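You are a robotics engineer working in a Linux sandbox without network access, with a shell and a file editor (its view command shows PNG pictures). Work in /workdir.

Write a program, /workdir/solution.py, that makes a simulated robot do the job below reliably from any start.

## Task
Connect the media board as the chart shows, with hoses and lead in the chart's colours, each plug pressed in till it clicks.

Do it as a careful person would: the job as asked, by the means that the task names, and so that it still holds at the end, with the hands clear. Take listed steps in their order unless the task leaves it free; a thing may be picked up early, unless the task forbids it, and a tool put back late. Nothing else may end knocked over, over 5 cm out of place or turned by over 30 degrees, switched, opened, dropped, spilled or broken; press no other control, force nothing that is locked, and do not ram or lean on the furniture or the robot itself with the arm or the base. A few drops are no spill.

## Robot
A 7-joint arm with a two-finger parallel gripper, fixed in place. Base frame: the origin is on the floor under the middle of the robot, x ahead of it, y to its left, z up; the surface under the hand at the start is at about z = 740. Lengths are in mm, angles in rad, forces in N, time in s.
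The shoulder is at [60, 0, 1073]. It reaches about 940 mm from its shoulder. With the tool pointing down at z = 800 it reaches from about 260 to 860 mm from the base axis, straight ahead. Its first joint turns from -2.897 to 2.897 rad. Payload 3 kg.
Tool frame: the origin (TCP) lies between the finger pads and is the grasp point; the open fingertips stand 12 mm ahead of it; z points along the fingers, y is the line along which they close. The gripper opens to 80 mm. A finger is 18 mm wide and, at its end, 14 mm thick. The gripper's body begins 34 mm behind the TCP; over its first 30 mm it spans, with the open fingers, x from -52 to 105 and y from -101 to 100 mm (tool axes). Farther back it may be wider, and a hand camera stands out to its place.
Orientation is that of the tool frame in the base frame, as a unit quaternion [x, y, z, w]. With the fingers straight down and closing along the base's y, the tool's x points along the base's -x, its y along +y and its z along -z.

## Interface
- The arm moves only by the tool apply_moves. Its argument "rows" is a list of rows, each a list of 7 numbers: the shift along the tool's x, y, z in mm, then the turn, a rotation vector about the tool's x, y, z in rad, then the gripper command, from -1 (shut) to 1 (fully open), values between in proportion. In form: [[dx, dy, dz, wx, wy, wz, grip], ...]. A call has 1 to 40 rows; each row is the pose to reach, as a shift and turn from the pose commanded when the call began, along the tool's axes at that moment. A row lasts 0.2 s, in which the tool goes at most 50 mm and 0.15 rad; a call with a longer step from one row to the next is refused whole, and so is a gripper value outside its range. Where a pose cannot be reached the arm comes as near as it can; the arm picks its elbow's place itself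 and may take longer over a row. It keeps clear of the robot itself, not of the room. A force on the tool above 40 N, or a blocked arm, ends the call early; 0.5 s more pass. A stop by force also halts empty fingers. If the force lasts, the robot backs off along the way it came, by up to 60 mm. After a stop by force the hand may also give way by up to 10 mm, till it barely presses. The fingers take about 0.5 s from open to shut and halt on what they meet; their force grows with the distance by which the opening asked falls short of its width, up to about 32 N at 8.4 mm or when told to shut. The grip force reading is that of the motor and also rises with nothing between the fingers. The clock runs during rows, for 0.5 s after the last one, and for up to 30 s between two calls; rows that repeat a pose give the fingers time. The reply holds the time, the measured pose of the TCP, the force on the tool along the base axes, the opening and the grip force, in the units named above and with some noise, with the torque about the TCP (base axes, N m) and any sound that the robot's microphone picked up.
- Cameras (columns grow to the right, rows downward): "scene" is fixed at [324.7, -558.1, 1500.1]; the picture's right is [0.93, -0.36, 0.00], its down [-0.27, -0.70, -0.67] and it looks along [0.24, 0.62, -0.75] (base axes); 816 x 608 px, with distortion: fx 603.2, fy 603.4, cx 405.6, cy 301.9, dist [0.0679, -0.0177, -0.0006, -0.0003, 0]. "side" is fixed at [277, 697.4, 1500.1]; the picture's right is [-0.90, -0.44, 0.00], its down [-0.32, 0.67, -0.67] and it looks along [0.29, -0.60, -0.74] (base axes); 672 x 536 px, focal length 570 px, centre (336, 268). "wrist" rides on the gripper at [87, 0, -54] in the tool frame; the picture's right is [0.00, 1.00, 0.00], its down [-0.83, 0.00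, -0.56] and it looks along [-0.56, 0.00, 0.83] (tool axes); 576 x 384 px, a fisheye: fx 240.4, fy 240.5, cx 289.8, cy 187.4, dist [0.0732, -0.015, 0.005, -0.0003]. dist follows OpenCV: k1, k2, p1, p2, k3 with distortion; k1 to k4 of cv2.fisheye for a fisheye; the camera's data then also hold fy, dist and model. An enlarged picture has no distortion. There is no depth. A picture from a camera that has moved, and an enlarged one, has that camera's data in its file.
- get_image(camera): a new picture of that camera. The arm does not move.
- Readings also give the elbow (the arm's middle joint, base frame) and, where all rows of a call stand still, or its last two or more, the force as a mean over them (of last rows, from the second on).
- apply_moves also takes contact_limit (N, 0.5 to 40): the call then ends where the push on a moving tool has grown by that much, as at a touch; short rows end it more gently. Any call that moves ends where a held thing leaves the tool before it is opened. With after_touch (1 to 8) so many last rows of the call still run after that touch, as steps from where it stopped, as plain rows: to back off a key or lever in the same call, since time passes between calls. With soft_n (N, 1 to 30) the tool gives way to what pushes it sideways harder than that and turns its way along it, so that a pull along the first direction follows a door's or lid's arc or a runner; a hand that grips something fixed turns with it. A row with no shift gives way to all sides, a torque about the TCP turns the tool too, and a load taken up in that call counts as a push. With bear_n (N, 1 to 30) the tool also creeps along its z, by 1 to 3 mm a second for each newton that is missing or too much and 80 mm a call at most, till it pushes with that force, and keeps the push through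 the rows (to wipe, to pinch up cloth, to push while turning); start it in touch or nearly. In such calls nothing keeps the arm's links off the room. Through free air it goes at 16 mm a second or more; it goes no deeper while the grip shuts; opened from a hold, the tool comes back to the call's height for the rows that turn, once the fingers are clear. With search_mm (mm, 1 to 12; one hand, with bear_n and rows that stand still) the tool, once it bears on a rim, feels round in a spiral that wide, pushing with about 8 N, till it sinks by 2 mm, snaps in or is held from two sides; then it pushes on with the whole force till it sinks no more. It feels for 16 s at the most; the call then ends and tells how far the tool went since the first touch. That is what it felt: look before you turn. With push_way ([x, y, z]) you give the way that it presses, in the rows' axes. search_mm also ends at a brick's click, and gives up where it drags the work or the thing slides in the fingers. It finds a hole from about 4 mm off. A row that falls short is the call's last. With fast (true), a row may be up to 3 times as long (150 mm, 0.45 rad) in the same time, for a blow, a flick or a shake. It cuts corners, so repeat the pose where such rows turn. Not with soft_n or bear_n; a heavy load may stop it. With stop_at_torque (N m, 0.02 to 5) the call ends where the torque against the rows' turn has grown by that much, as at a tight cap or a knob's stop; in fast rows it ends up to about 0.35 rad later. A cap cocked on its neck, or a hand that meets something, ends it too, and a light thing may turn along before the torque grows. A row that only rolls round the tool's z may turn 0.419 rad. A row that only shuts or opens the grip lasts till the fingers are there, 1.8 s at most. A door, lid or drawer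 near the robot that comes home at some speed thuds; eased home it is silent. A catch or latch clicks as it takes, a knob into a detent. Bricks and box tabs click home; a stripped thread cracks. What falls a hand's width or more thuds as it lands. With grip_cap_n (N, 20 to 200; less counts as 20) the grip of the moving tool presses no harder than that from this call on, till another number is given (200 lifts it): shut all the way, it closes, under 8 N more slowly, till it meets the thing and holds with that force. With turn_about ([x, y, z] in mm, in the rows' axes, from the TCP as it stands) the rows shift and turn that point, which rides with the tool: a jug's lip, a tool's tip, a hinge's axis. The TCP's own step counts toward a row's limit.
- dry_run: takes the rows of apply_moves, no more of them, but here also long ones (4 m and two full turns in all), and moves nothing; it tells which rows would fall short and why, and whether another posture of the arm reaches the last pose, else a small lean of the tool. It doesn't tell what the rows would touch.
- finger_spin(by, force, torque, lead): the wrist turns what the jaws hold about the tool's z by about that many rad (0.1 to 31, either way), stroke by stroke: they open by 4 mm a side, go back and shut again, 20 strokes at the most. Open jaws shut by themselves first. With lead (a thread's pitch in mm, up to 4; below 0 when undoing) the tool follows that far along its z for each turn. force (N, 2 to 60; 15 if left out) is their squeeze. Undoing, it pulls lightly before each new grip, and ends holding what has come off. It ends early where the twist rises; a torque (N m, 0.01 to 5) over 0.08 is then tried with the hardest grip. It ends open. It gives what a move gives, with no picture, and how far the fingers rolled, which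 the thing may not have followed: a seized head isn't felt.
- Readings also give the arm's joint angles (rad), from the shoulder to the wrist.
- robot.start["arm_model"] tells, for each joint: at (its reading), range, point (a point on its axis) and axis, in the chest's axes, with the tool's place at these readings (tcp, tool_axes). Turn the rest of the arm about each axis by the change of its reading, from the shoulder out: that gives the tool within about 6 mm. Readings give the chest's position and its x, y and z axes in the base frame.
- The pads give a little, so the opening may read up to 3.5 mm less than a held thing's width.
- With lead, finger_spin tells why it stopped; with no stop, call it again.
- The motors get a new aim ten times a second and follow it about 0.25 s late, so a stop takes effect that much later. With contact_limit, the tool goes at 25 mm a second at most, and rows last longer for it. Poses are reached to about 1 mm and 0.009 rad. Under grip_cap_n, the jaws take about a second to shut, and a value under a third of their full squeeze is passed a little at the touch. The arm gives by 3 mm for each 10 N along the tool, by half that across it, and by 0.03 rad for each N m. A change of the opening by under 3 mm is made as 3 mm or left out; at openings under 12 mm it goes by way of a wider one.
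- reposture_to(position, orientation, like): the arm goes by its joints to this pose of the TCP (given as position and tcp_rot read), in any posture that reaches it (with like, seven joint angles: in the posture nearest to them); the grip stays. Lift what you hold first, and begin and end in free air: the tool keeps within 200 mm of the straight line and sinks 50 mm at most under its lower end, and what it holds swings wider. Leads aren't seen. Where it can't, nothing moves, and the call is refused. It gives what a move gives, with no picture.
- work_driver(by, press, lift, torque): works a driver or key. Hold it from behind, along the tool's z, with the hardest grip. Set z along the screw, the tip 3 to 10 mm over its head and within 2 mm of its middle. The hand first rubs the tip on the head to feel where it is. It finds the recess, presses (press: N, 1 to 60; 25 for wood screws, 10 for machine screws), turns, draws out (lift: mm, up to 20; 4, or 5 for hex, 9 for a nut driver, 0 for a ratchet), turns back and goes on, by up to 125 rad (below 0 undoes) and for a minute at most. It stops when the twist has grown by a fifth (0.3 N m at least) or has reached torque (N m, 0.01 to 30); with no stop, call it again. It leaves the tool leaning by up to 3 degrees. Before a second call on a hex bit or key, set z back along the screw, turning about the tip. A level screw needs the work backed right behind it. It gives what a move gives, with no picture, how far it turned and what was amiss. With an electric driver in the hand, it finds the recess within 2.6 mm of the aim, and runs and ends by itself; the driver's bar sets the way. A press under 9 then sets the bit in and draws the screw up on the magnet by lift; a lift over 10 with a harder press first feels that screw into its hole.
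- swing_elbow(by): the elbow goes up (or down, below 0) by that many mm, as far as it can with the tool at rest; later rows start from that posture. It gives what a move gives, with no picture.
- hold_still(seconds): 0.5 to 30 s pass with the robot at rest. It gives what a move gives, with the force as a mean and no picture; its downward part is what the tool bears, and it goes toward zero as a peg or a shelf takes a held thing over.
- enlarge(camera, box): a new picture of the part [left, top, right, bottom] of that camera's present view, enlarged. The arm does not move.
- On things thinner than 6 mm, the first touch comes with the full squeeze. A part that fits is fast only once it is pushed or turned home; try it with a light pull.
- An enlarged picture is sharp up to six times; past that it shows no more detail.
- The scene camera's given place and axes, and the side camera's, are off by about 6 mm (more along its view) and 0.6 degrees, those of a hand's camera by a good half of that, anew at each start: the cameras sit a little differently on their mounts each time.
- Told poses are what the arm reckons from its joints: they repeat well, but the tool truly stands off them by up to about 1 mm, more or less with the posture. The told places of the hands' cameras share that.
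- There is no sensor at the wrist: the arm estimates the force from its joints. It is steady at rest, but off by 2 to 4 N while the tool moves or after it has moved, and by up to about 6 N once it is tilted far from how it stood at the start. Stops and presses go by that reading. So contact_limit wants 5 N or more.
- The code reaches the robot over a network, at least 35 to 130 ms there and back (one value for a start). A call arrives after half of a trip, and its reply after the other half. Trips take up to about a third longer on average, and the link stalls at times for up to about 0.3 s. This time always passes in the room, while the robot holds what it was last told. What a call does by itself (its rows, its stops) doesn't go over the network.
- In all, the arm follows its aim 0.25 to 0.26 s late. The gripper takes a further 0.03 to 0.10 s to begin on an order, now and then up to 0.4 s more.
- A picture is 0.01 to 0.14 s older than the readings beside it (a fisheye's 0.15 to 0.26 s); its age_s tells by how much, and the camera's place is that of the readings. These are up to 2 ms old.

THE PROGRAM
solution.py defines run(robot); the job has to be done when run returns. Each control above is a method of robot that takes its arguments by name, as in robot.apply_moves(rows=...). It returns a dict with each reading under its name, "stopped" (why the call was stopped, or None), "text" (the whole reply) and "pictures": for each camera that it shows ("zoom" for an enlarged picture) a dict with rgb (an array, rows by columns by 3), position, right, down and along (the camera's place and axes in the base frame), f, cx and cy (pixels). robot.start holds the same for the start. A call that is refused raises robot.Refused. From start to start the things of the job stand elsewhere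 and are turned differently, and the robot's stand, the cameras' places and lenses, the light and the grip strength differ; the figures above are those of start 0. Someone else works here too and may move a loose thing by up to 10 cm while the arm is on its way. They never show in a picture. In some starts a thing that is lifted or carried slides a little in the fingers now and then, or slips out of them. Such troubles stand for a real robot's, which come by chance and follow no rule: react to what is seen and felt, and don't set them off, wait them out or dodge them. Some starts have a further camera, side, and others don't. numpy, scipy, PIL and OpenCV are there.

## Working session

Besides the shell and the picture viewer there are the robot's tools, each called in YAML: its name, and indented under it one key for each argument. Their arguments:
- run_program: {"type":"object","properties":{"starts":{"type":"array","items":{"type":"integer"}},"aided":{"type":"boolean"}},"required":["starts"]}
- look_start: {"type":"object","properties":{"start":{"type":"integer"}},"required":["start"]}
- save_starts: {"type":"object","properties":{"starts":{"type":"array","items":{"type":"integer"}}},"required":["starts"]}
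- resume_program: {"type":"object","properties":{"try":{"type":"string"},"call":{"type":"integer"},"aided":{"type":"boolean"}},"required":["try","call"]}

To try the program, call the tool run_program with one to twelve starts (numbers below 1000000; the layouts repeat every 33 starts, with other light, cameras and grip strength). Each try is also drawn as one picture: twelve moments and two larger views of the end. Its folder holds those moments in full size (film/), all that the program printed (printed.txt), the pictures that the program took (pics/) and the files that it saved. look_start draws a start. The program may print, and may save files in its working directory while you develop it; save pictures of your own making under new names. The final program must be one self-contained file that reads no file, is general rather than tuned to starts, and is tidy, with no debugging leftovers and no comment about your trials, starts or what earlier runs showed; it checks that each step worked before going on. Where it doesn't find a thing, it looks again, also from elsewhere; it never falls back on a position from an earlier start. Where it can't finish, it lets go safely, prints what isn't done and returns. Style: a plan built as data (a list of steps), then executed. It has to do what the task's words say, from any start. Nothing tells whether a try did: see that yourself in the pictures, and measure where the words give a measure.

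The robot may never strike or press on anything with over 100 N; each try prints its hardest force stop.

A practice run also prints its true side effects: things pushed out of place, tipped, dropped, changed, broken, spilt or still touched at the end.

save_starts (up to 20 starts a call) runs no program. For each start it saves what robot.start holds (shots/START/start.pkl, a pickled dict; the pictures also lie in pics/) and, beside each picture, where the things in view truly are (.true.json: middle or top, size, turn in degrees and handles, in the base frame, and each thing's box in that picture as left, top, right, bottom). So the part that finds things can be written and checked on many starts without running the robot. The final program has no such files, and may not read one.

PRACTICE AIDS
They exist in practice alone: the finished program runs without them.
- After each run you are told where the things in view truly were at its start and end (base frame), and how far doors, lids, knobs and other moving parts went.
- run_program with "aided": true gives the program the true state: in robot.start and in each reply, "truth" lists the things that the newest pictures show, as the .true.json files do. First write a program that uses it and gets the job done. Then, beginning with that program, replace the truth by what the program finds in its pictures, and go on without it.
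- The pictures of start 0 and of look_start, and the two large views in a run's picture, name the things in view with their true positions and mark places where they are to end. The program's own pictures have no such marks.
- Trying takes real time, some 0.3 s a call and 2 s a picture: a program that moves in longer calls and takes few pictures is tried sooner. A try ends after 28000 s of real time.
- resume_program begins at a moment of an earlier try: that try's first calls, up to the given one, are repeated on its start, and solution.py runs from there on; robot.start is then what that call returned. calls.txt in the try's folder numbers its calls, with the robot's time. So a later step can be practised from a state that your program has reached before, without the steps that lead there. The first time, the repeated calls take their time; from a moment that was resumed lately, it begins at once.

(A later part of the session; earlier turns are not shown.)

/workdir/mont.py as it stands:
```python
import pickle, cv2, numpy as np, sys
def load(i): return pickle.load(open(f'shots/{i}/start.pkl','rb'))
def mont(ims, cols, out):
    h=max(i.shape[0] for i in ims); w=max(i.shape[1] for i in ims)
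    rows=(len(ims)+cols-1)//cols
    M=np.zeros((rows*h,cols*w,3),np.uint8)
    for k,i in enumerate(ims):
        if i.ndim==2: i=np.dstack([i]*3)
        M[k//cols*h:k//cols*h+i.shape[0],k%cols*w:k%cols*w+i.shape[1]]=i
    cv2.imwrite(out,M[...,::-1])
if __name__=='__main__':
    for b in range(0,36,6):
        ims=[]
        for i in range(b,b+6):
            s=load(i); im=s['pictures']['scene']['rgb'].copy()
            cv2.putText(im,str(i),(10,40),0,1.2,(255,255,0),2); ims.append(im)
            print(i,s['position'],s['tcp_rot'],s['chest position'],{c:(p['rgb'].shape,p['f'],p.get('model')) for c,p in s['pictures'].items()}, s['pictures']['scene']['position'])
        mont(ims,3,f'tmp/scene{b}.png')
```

View /workdir/tmp/scene0.png

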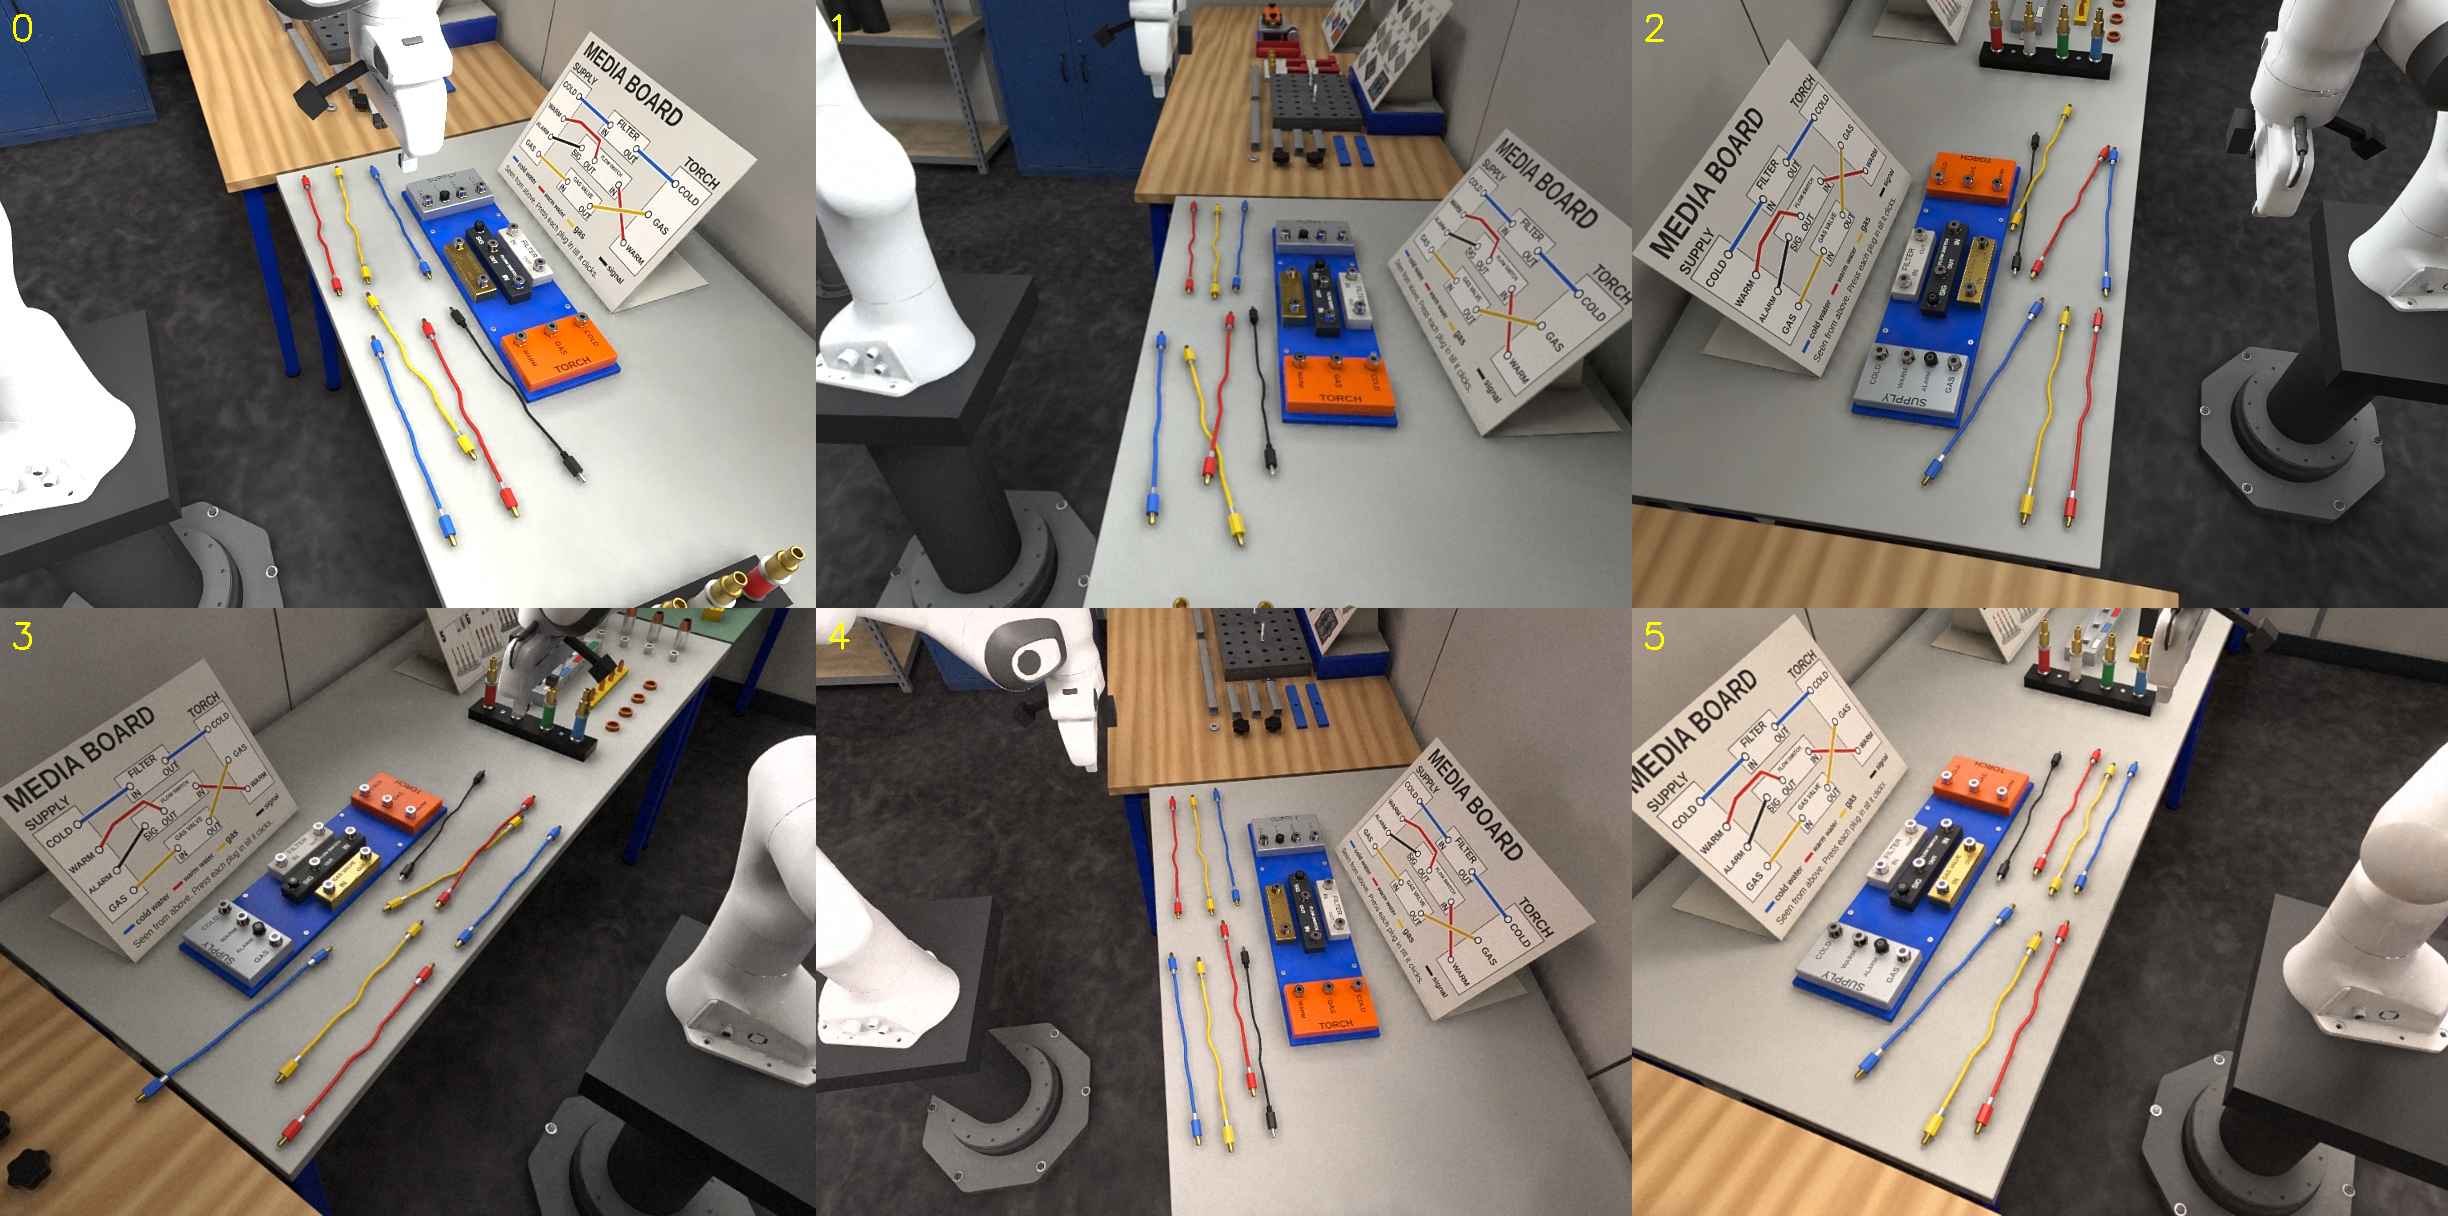

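View /workdir/tmp/scene6.png

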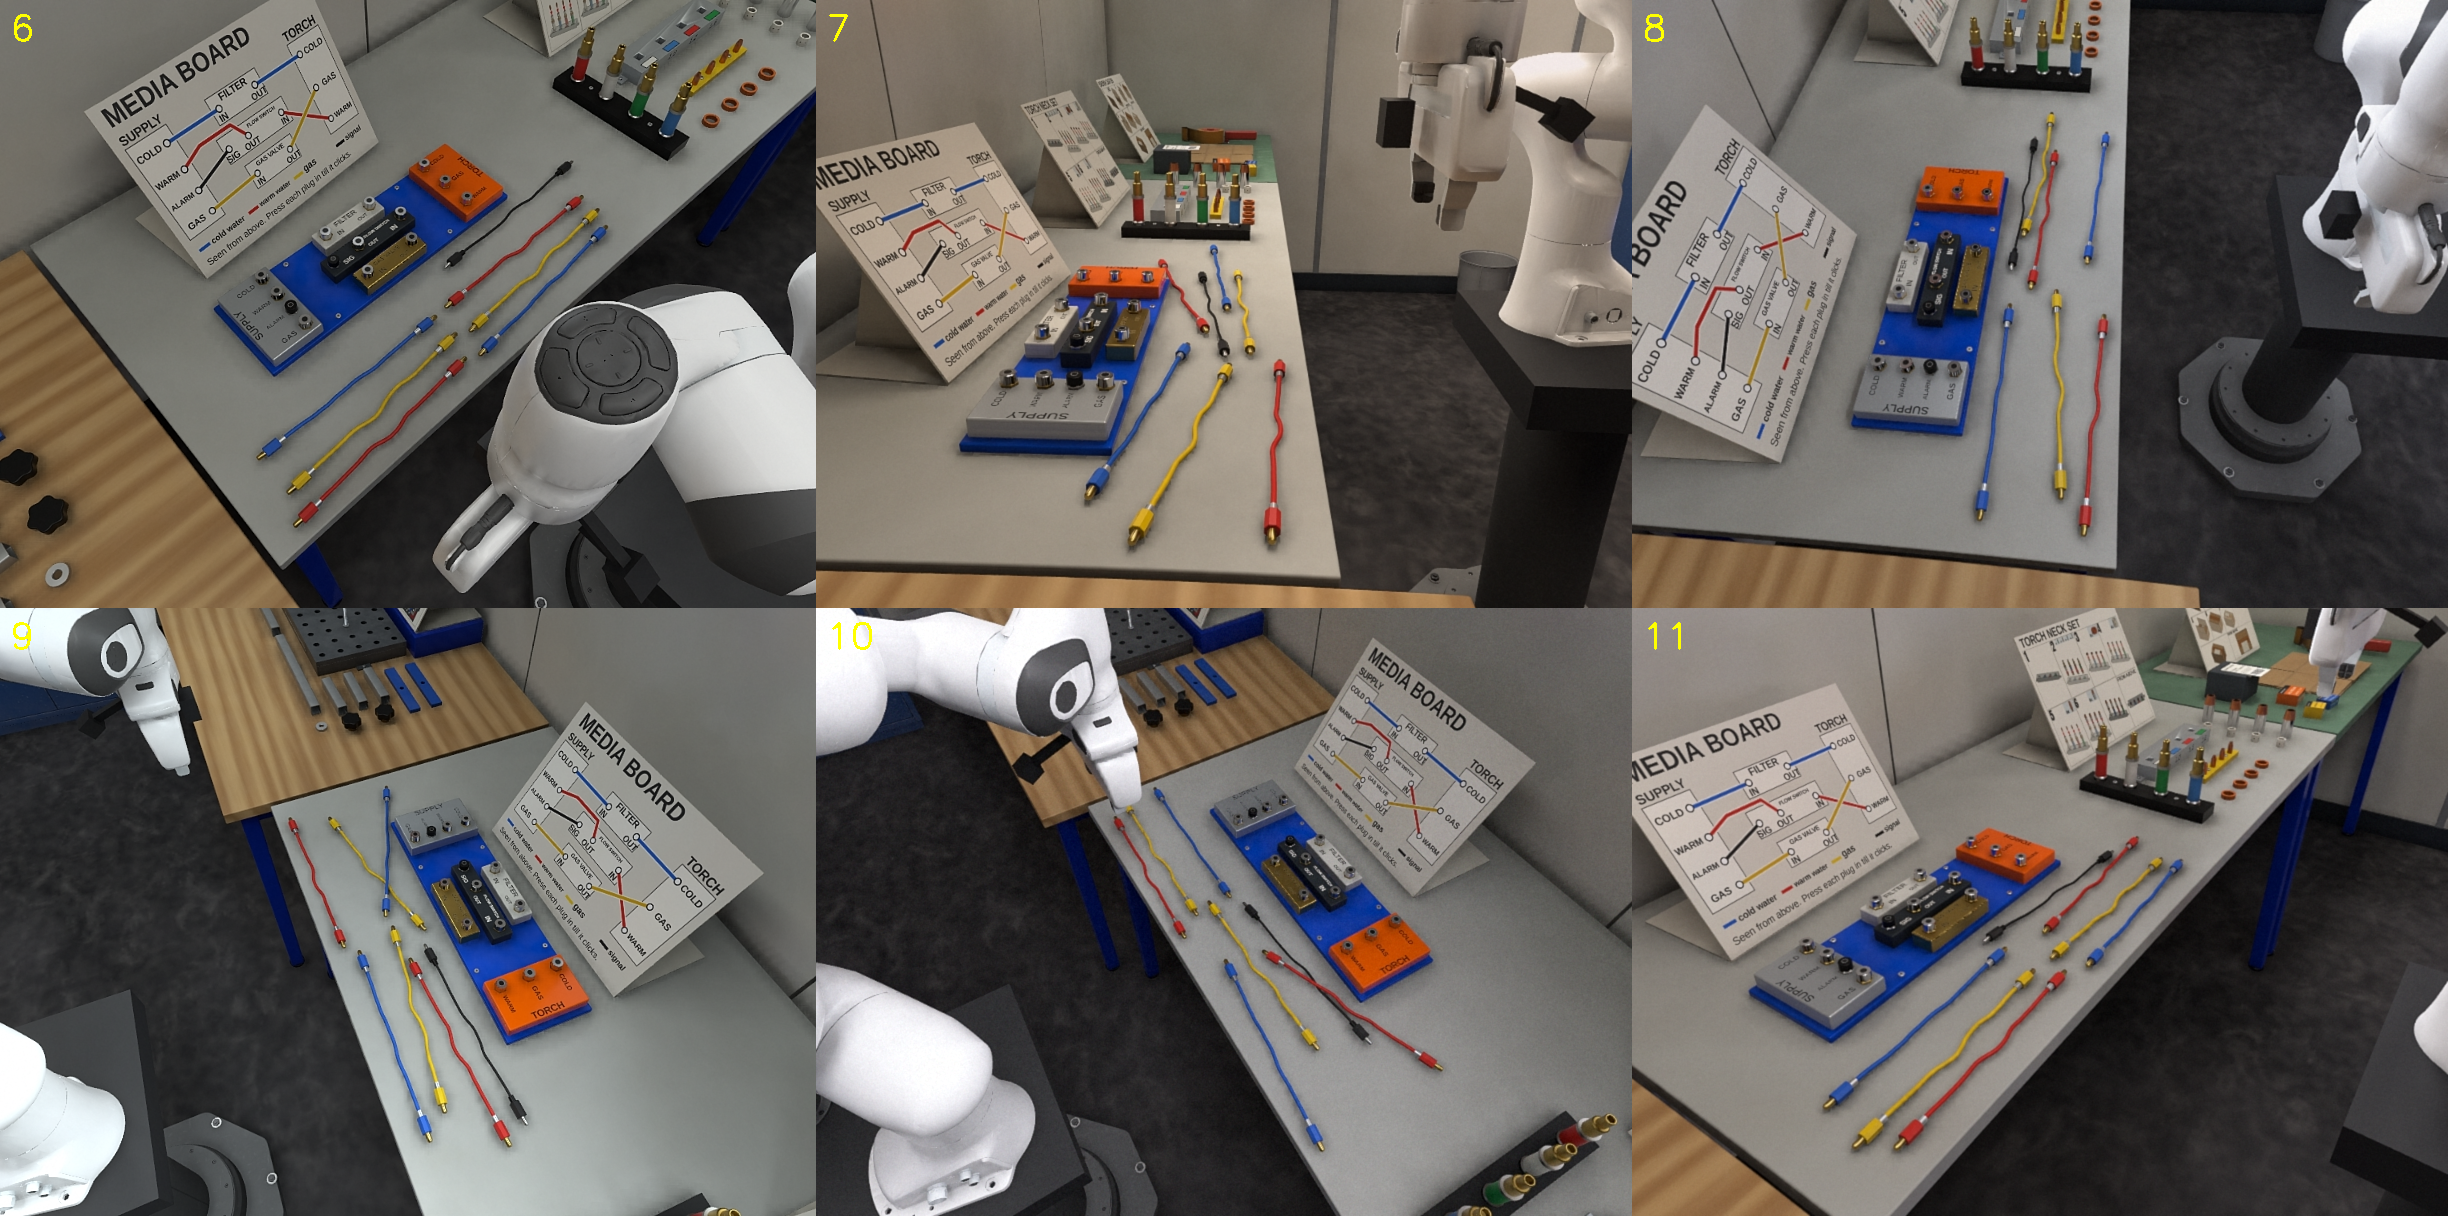

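```bash
cd /workdir && cat > cam.py <<'E'
import numpy as np, cv2
def project(p, X):
    X=np.asarray(X,float); d=X-np.asarray(p['position'])
    x=d@np.asarray(p['right']); y=d@np.asarray(p['down']); z=d@np.asarray(p['along'])
    fy=p.get('fy',p['f']); m=p.get('model')
    if m=='fisheye':
        r=np.hypot(x,y)+1e-9; t=np.arctan2(r,z); k=p['dist']; t2=t*t
        s=t*(1+t2*(k[0]+t2*(k[1]+t2*(k[2]+t2*k[3]))))/r
        a,b=x*s,y*s
    else:
        z=np.maximum(z,1e-3); a,b=x/z,y/z
        if m=='radial':
            k1,k2,p1,p2,k3=p['dist']; r2=np.minimum(a*a+b*b,2.0); s=1+r2*(k1+r2*(k2+r2*k3))
            a,b=a*s+2*p1*a*b+p2*(r2+2*a*a), b*s+p1*(r2+2*b*b)+2*p2*a*b
    return np.stack([a*p['f']+p['cx'],b*fy+p['cy']],-1)
def plan_view(p,x0,x1,y0,y1,z,res=1.0):
    # rows: x decreasing downwards, cols: y decreasing to the right
    xs=np.arange(x1,x0,-res); ys=np.arange(y1,y0,-res)
    X=np.stack([*np.meshgrid(xs,ys,indexing='ij'),np.full((len(xs),len(ys)),z)],-1)
    uv=project(p,X).astype(np.float32)
    return cv2.remap(p['rgb'],uv[...,0],uv[...,1],cv2.INTER_LINEAR)
E
python3 - <<'E'
from mont import *; from cam import *; import json
ims=[]
for i in range(40):
    s=load(i); th={}
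    for c in s['pictures']:
        for t in json.load(open(f'shots/{i}/pics/000_{c}.true.json'))['things']:
            th[(t['name'],tuple(t.get('centre',t.get('top',[]))))]=t
    P=np.array([t['centre'] for t in th.values() if 'plug' in t['name']])
    print(i,P.min(0),P.max(0),sorted(set(k[0] for k in th)) if i<3 else '', [round(t['yaw']) for t in th.values() if 'yaw' in t])
    im=plan_view(s['pictures']['scene'],200,1000,-550,650,745,2.0)
    cv2.putText(im,str(i),(10,40),0,1.2,(255,255,0),2); cv2.line(im,(325,0),(325,400),(0,255,0),1)
    for x in (400,600,800): cv2.line(im,(315,(1000-x)//2),(335,(1000-x)//2),(0,255,0),1)
    ims.append(im)
mont(ims[:20],4,'tmp/a.png'); mont(ims[20:],4,'tmp/b.png')
E
```

```text
0 [ 472. -298.  747.] [637. 456. 747.] ['blue hose', 'blue hose plug', 'red hose', 'red hose plug', 'yellow hose', 'yellow hose plug'] [177, 176, 177, 177, 177, 176, -180, 179, 173, 172]
1 [ 426. -262.  747.] [557. 498. 748.] ['blue hose', 'blue hose plug', 'red hose', 'red hose plug', 'yellow hose', 'yellow hose plug'] [-176, -177, 177, 176, -175, -176, 171, -96, -178, -178]
2 [ 529. -183.  747.] [736. 495. 747.] ['blue hose', 'blue hose plug', 'red hose', 'red hose plug', 'yellow hose', 'yellow hose plug'] [179, 172, 154, 155, -179, -180, 164, 163, 178, 178]
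3 [ 420. -225.  747.] [618. 580. 748.]  [179, 178, 175, -9, -177, -178, 3, 180, -179, -179]
4 [ 521. -287.  747.] [663. 453. 747.]  [-177, -178, -179, 180, -179, 180, -176, -177, -177, -178]
5 [ 443. -338.  747.] [612. 408. 747.]  [179, 178, 166, 165, -177, -178, -177, -178, 178, 177]
6 [ 421. -196.  747.] [527. 488. 747.]  [-177, -178, 179, 178, -175, -176, -178, -179, -176, -177]
7 [ 483. -315.  747.] [690. 511. 747.]  [-174, -175, 169, 168, 179, 178, -159, -160, 168, 168]
8 [ 475. -199.  747.] [626. 549. 747.]  [175, 175, 180, 179, 180, 179, 171, 173, -174, -175]
9 [ 524. -236.  747.] [740. 486. 748.]  [177, 177, 135, -113, -177, -178, -175, -176, -171, -174]
10 [ 469. -255.  747.] [694. 501. 748.]  [173, 172, 178, 177, 180, 179, -68, -164, 179, 179]
11 [ 530. -205.  747.] [648. 520. 747.]  [-178, -179, -180, 179, -176, -177, -174, -175, -178, -178]
12 [ 423. -181.  747.] [561. 610. 747.]  [-177, -178, -175, -176, -173, -174, -176, -177, -176, -176]
13 [ 530. -249.  747.] [671. 446. 747.]  [179, 178, -174, -175, -175, -176, -175, -176, -178, -178]
14 [ 422. -194.  747.] [543. 484. 747.]  [-174, -175, 179, 178, -175, -176, -175, -176, -177, -177]
15 [ 558. -292.  747.] [672. 492. 747.]  [178, 177, -176, -177, -178, -179, -179, -180, -173, -174]
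16 [ 435. -319.  747.] [575. 463. 747.]  [178, 177, 172, 171, -179, -180, -179, 180, -176, -177]
17 [ 473. -138.  747.] [637. 605. 747.]  [-177, -178, -172, -173, 179, 178, -177, -180, 175, 174]
18 [ 521. -308.  747.] [739. 397. 747.]  [-176, -177, 158, 157, -178, -179, -178, -179, 176, 175]
19 [ 380. -248.  747.] [591. 509. 747.]  [-177, -178, 159, 158, -176, -177, 179, 178, -179, -180]
20 [ 527. -339.  747.] [702. 511. 747.]  [175, 174, 171, 170, 179, 178, 178, 177, -178, -178]
21 [ 533. -290.  747.] [685. 500. 747.]  [-173, 176, 178, 177, 179, 178, 180, 179, -174, -175]
22 [ 478. -325.  747.] [668. 444. 747.]  [178, 177, 173, 172, -174, -175, -174, -175, -175, -176]
23 [ 481. -258.  747.] [650. 545. 747.]  [173, 166, 177, 176, -176, -177, -175, -176, -179, -180]
24 [ 480. -158.  747.] [644. 515. 747.]  [180, 179, 172, 171, -177, -178, -178, -179, 179, 178]
25 [ 421. -327.  747.] [578. 459. 747.]  [-177, -178, -178, -179, -173, -174, 179, -176, -178, -178]
26 [ 482. -258.  747.] [602. 464. 747.]  [178, 177, 174, 174, -179, 180, -180, 179, 177, 176]
27 [471. -82. 747.] [614. 604. 747.]  [-176, -177, -180, 180, 177, 176, -178, -179, 173, 172]
28 [ 543. -340.  747.] [703. 453. 748.]  [-176, -172, 169, 168, -178, -179, -173, 20, -178, -179]
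29 [ 477. -256.  747.] [630. 515. 747.]  [-176, -177, 176, -172, -178, -179, 179, 178, -173, -177]
30 [ 522. -246.  747.] [676. 515. 747.]  [174, 172, -176, -177, -178, -179, -179, 180, 173, 173]
31 [ 469. -302.  747.] [658. 457. 747.]  [179, 178, 166, 166, -178, -179, -178, -179, 180, 179]
32 [ 440. -213.  747.] [636. 516. 747.]  [179, 178, 179, 178, -177, -178, -171, -163, 180, 179]
33 [ 472. -298.  747.] [638. 456. 747.]  [177, 176, 177, 177, 177, 176, -180, 179, 173, 172]
34 [ 426. -262.  747.] [557. 498. 748.]  [-176, -177, 177, 176, -175, -176, 171, -96, -178, -178]
35 [ 530. -183.  747.] [736. 494. 747.]  [179, 172, 154, 155, -179, -180, 164, 163, 178, 178]
36 [ 420. -225.  747.] [618. 580. 748.]  [179, 178, 175, -9, -177, -178, 3, 180, -179, -179]
37 [ 521. -287.  747.] [663. 453. 747.]  [-177, -178, -179, 180, -179, 180, -176, -177, -177, -178]
38 [ 443. -338.  747.] [612. 408. 747.]  [179, 178, 166, 165, -177, -178, -177, -178, 178, 177]
39 [ 421. -196.  747.] [527. 488. 747.]  [-177, -178, 179, 178, -175, -176, -178, -179, -176, -177]
```

View /workdir/tmp/a.png

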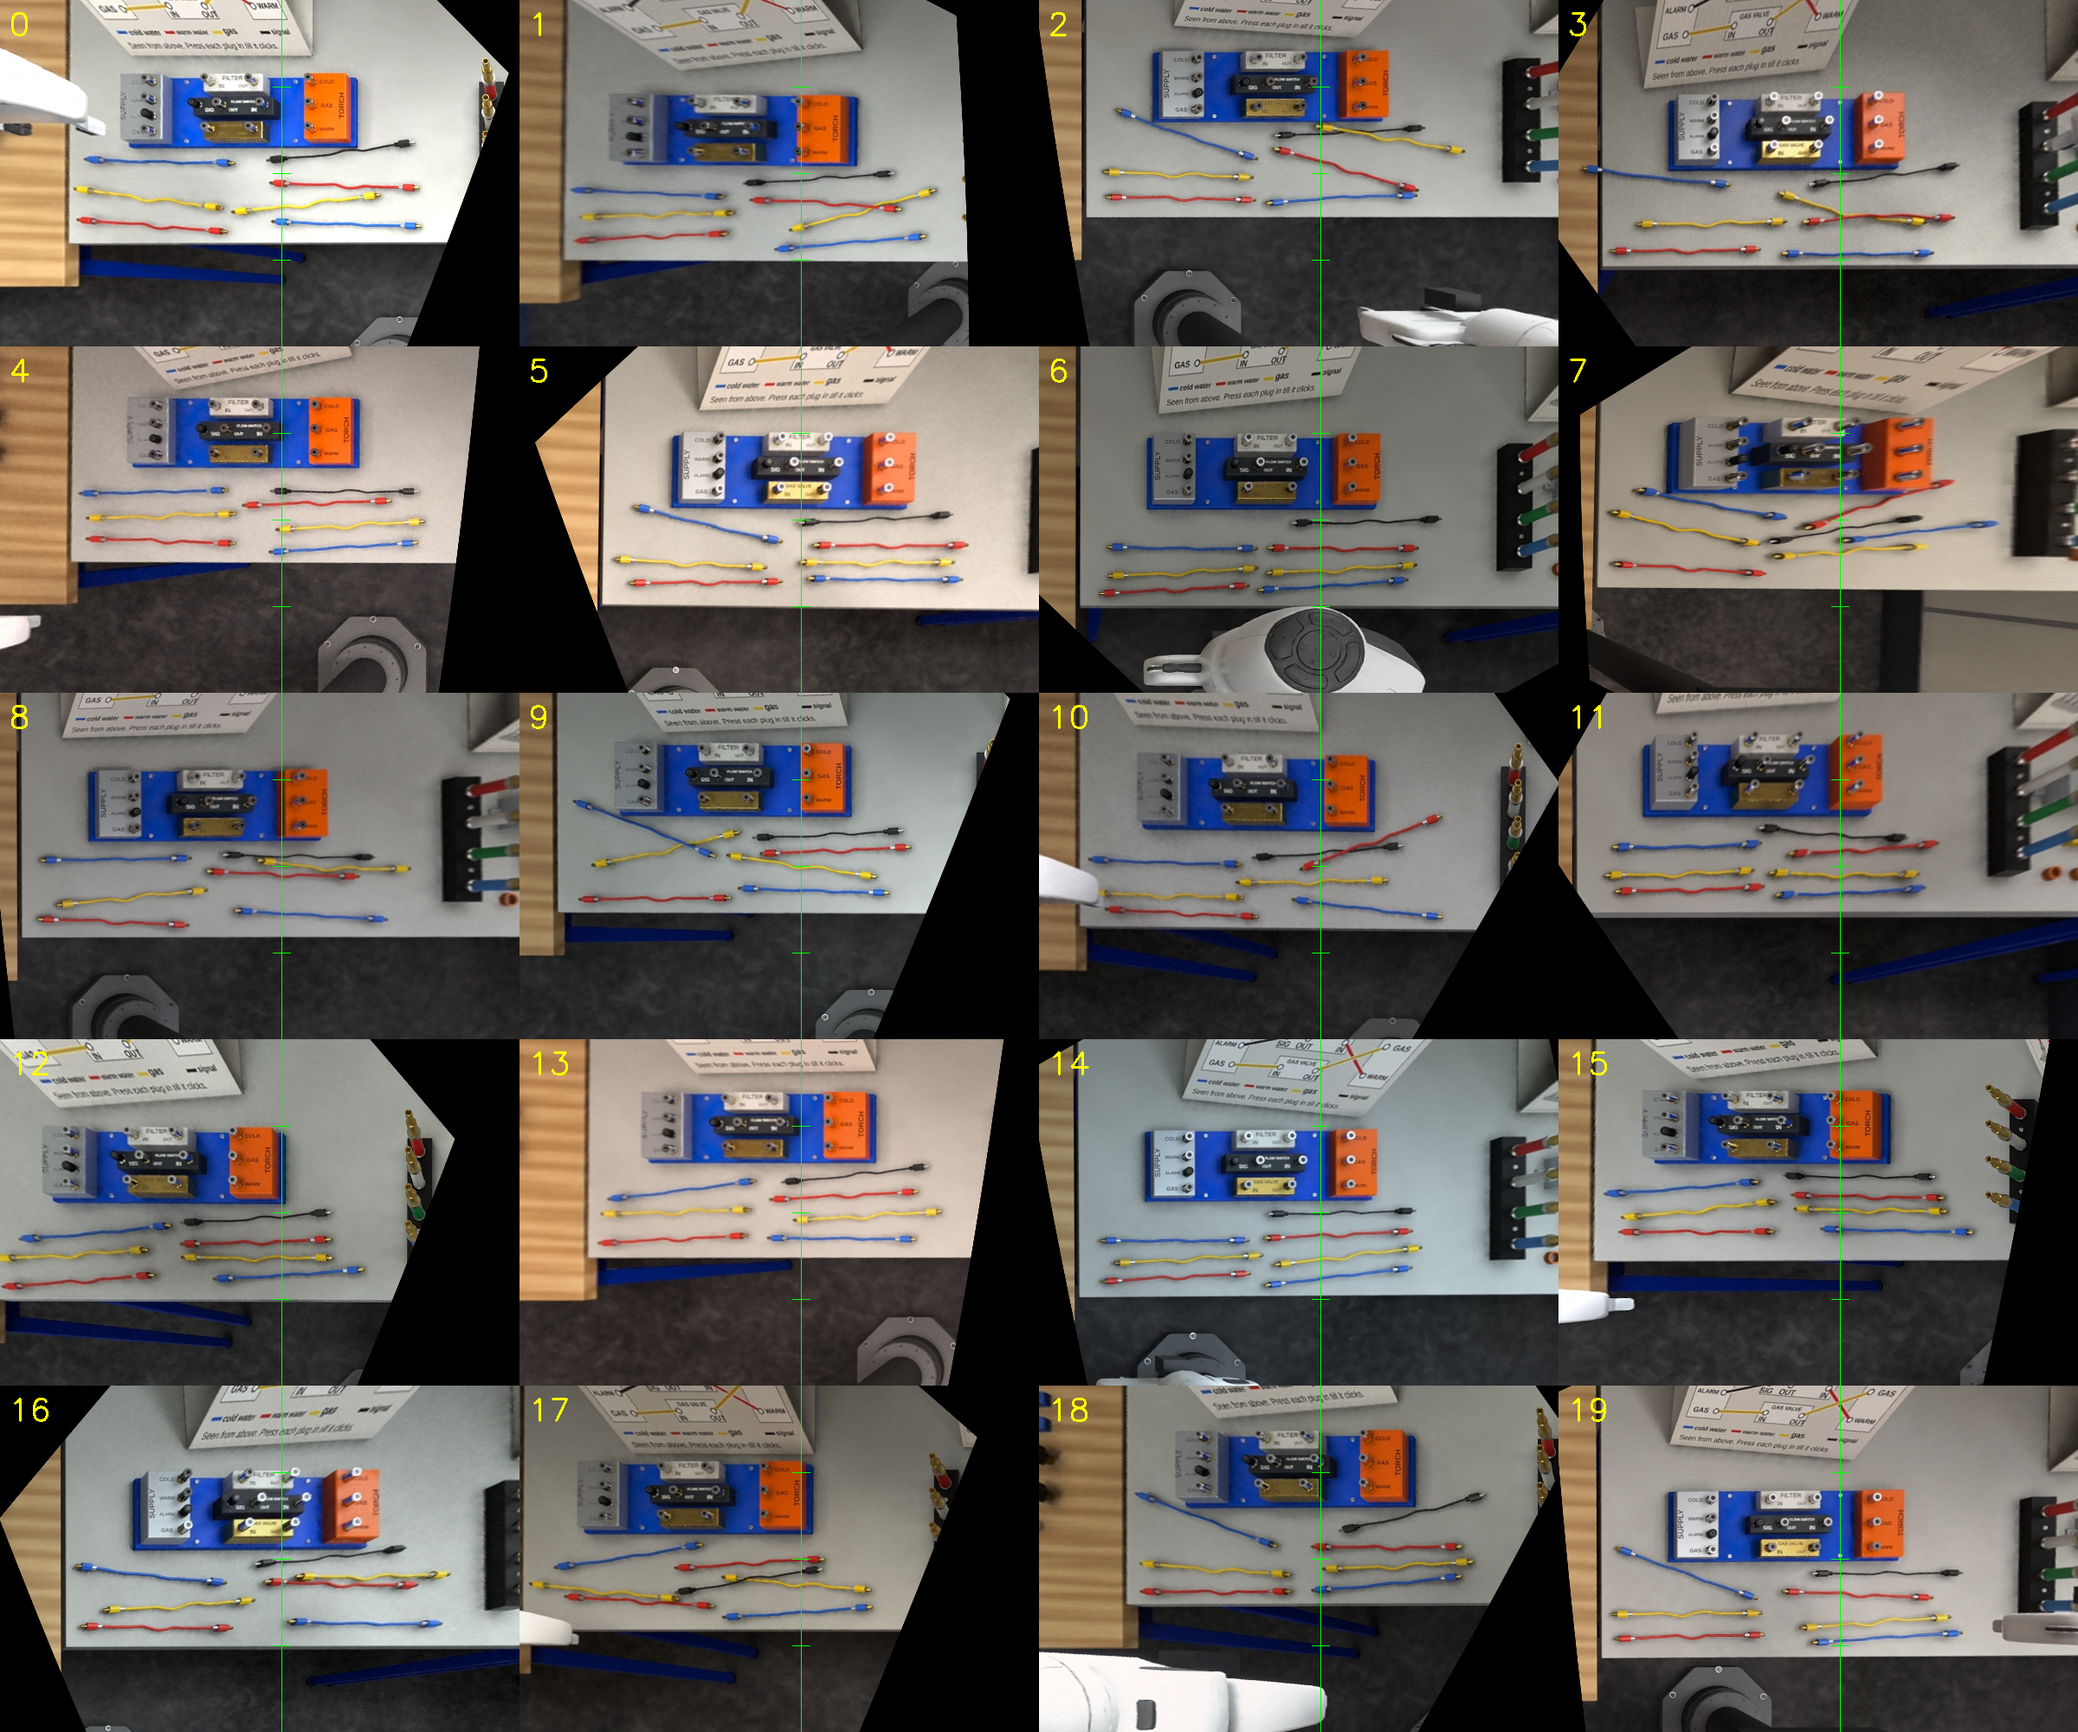

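View /workdir/tmp/b.png

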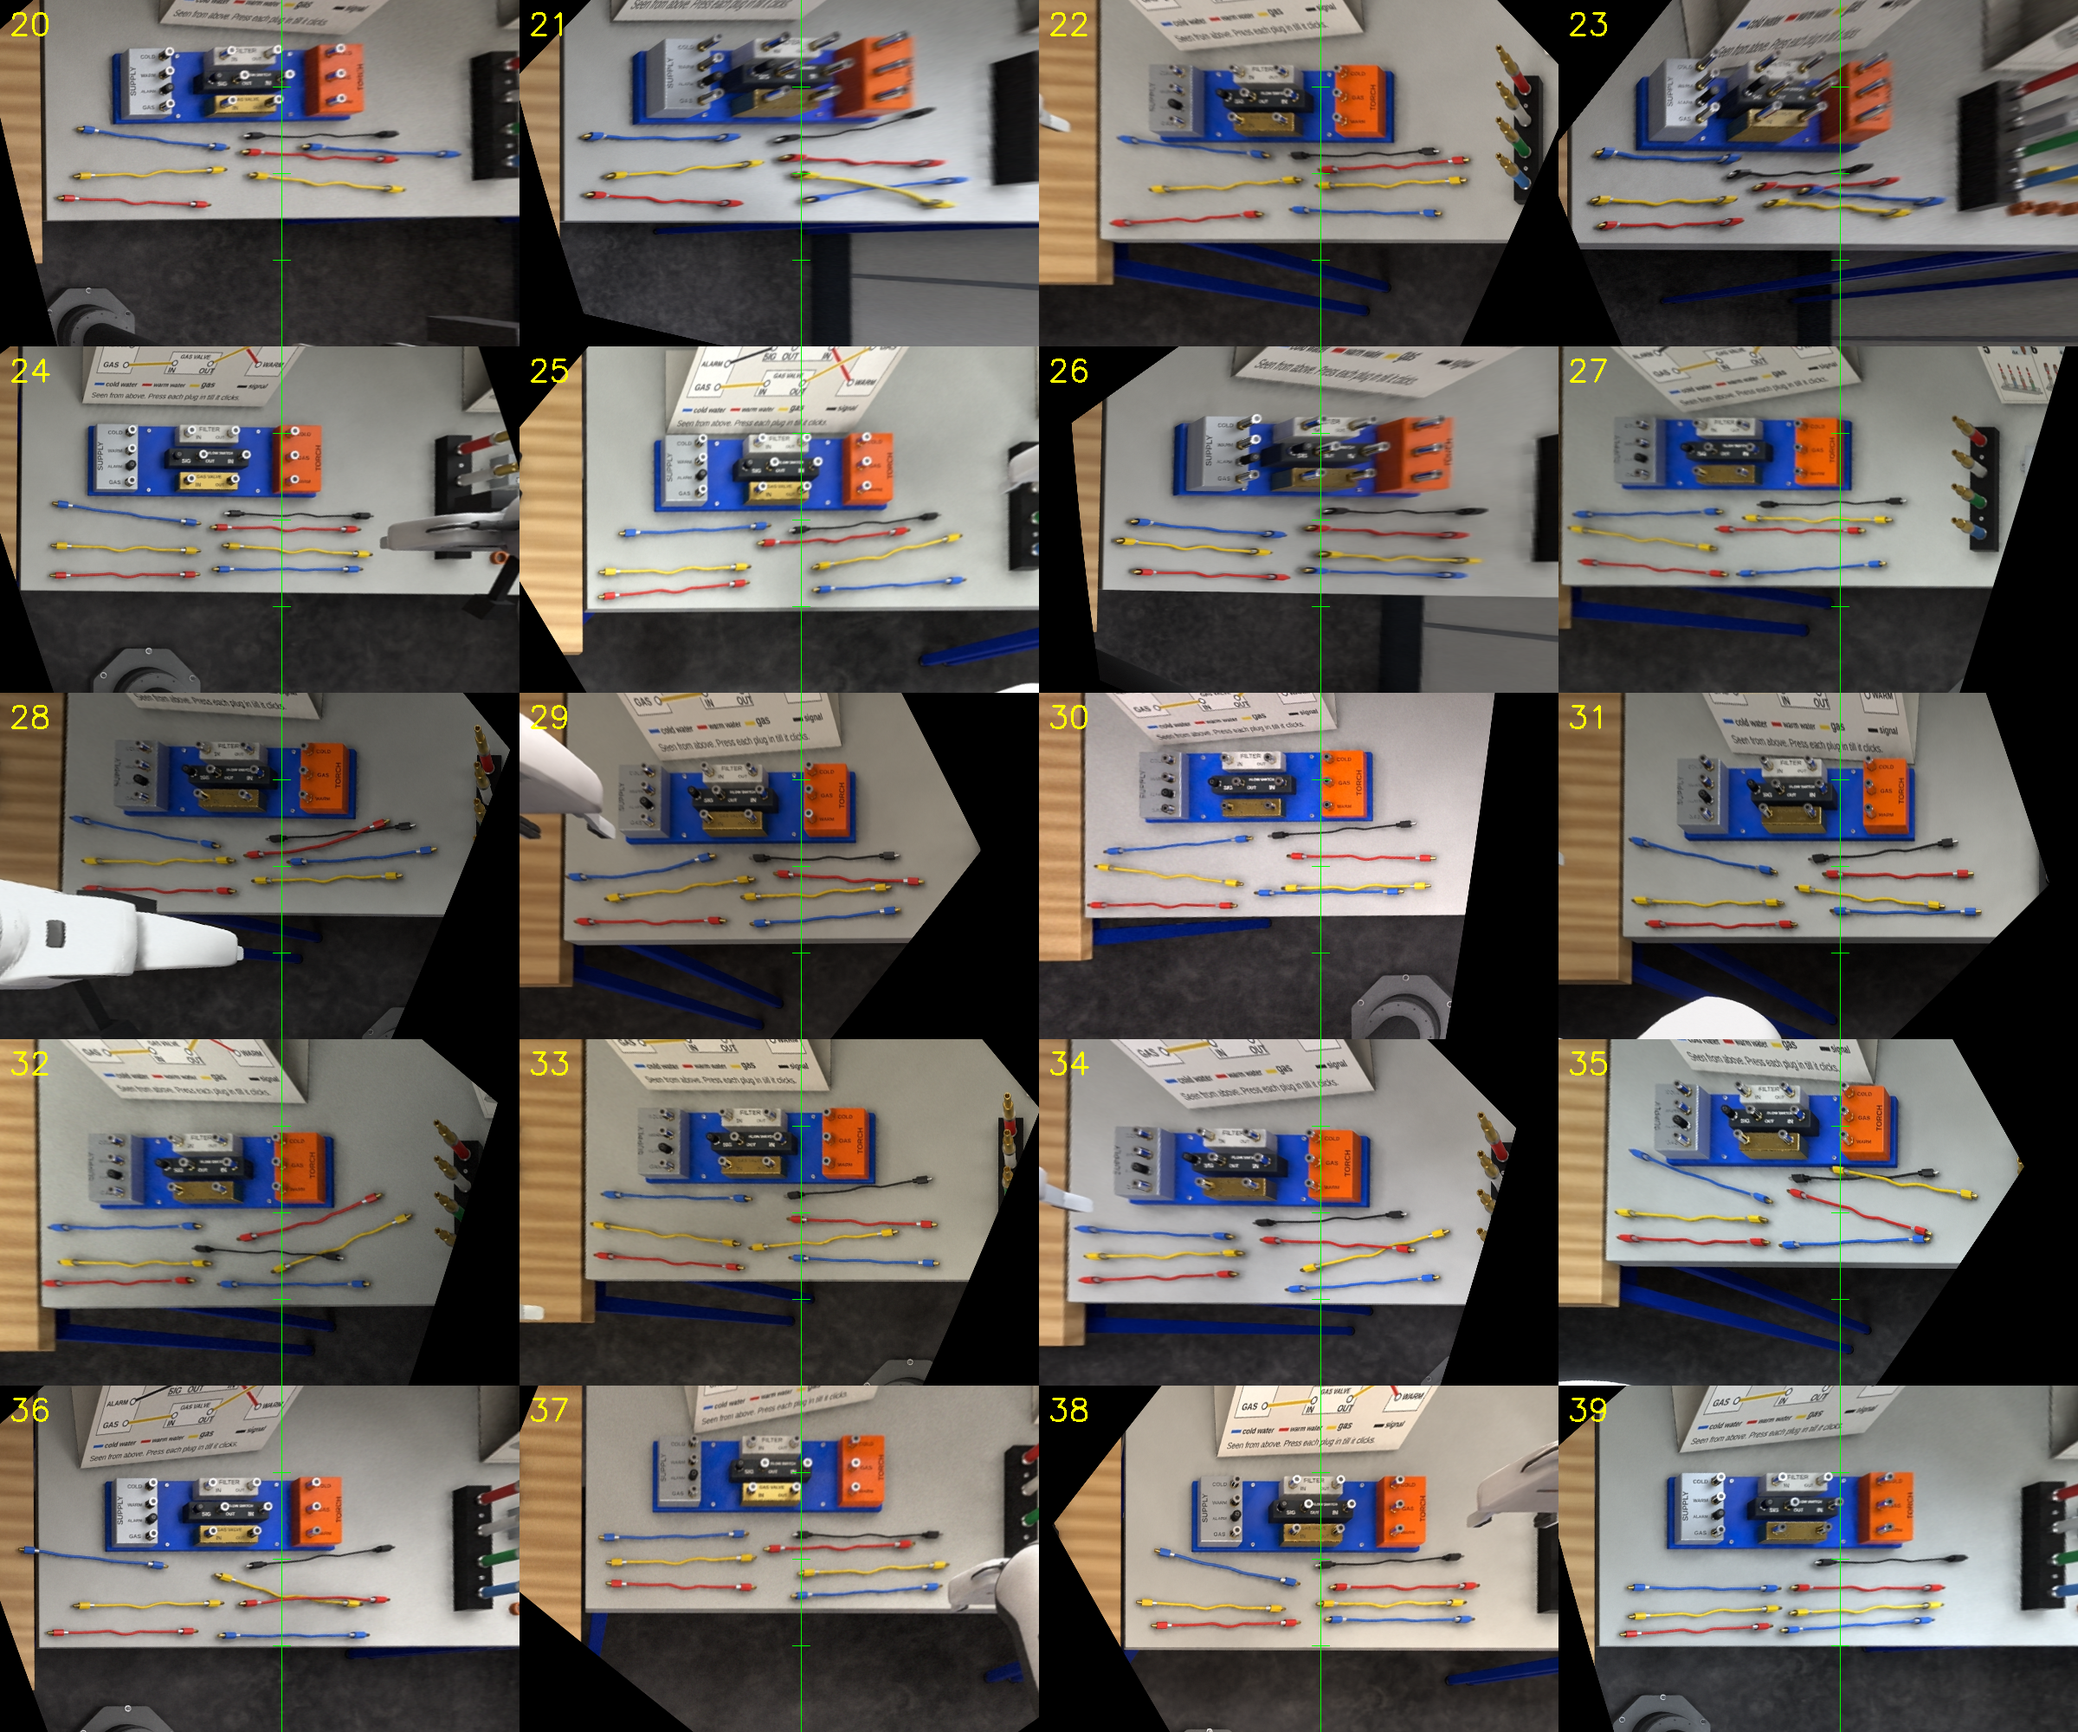

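```bash
cd /workdir && cat > base.py <<'E'
import numpy as np, cv2, pickle, time
from scipy.spatial.transform import Rotation as Rot
def unit(v):
    v=np.asarray(v,float); return v/np.linalg.norm(v)
DOWN=np.diag([-1.,1.,-1.])
def frame(z,x):
    z=unit(z); y=unit(np.cross(z,x)); return np.column_stack([np.cross(y,z),y,z])
def rz(d): return Rot.from_euler('z',d,degrees=True).as_matrix()
def ry(d): return Rot.from_euler('y',d,degrees=True).as_matrix()
def rx(d): return Rot.from_euler('x',d,degrees=True).as_matrix()
class Arm:
    def __init__(s,robot):
        s.r=robot; s.take(robot.start); s.p=s.pm.copy(); s.R=s.Rm.copy(); s.g=robot.start['finger_gap']/40-1; s.n=0
        if robot.start['grip_force']>5: s.g=-1
    def take(s,rep):
        s.last=rep; s.pm=np.array(rep['position']); s.Rm=Rot.from_quat(rep['tcp_rot']).as_matrix()
    def go(s,p=None,R=None,g=None,step=40,turn=0.13,hold=0,**kw):
        p=s.p if p is None else np.asarray(p,float); R=s.R if R is None else R
        if g is not None: s.g=g
        d=s.R.T@(p-s.p); w=Rot.from_matrix(s.R.T@R).as_rotvec()
        n=int(max(1,np.ceil(np.linalg.norm(d)/step),np.ceil(np.linalg.norm(w)/turn)))
        rows=[[*(d*k/n),*(w*k/n),s.g] for k in range(1,n+1)]
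        rows+=[rows[-1]]*hold
        rep=s.r.apply_moves(rows=[[float(v) for v in r] for r in rows],**kw); s.take(rep)
        s.p,s.R=p.copy(),R.copy()
        err=s.pm-p; ae=np.degrees(Rot.from_matrix(R.T@s.Rm).magnitude())
        print('go',p.round(1),'err',err.round(1),round(ae,2),'t',rep['time'],'F',rep['contact_force'],'gap',rep['finger_gap'],rep['grip_force'],'q',rep['joint angles'],rep['stopped'])
        if rep['stopped'] or np.linalg.norm(err)>5 or 'bear_n' in kw:
            print(rep['text']); s.p,s.R=s.pm.copy(),s.Rm.copy()
        return rep
    def pic(s,cam,box=None,name=None):
        rep=s.r.get_image(camera=cam) if box is None else s.r.enlarge(camera=cam,box=[int(b) for b in box])
        p=list(rep['pictures'].values())[0]
        name=name or 'p%02d'%s.n; s.n+=1
        pickle.dump(dict(p,tcp=s.pm,R=s.Rm,truth=rep.get('truth')),open(name+'.pkl','wb'))
        cv2.imwrite(name+'.png',p['rgb'][...,::-1])
        s.truth=rep.get('truth'); s.rep=rep
        return p
E
cat > exp1.py <<'E'
def run(robot):
    import os
    print(os.getcwd())
    a=Arm(robot); t0=time.time()
    sc=robot.start['pictures']['scene']; sd=robot.start['pictures']['side']
    def zoom(cam,P,half,name):
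        c=project(robot.start['pictures'][cam],P); return a.pic(cam,[c[0]-half,c[1]-half*.75,c[0]+half,c[1]+half*.75],name)
    p=zoom('scene',[950,100,850],150,'chart'); print({k:v for k,v in p.items() if k!='rgb'},p['rgb'].shape, a.rep['text'], a.rep.keys())
    print(a.truth)
    zoom('side',[740,200,780],70,'sup'); print(a.truth)
    zoom('side',[740,0,780],70,'tor'); print(a.truth)
    rep=a.go([680,80,950]); print(rep['text'],rep.keys(),rep['pictures'].keys())
    a.pic('wrist',name='w0'); print(a.truth)
    p=a.pic('wrist',[200,100,380,220],name='w0z'); print({k:v for k,v in p.items() if k!='rgb'},p['rgb'].shape)
    a.go([480,1,820]); a.pic('wrist',name='w1'); a.pic('wrist',[220,150,360,250],name='w1z')
    a.go([620,10,820]); a.pic('wrist',name='w2'); a.pic('wrist',[220,150,360,250],name='w2z'); print(a.truth)
    # profile of the hand
    P=np.array([450,-200,1100.]); v=unit(P-sc['position'])
    y=v; z=unit(np.array([0,0,-1.])-y*(-y[2])); R=np.column_stack([np.cross(y,z),y,z])
    a.go([480,0,1050]); a.go(P+40*z,R,g=-0.6)
    zoom('scene',P,170,'hand_y')
    a.go(P+40*z,R@rz(-90)); zoom('scene',P,170,'hand_x')
    print('wall',time.time()-t0)
E
cat cam.py base.py exp1.py > solution.py
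```

```text
(no output)
```

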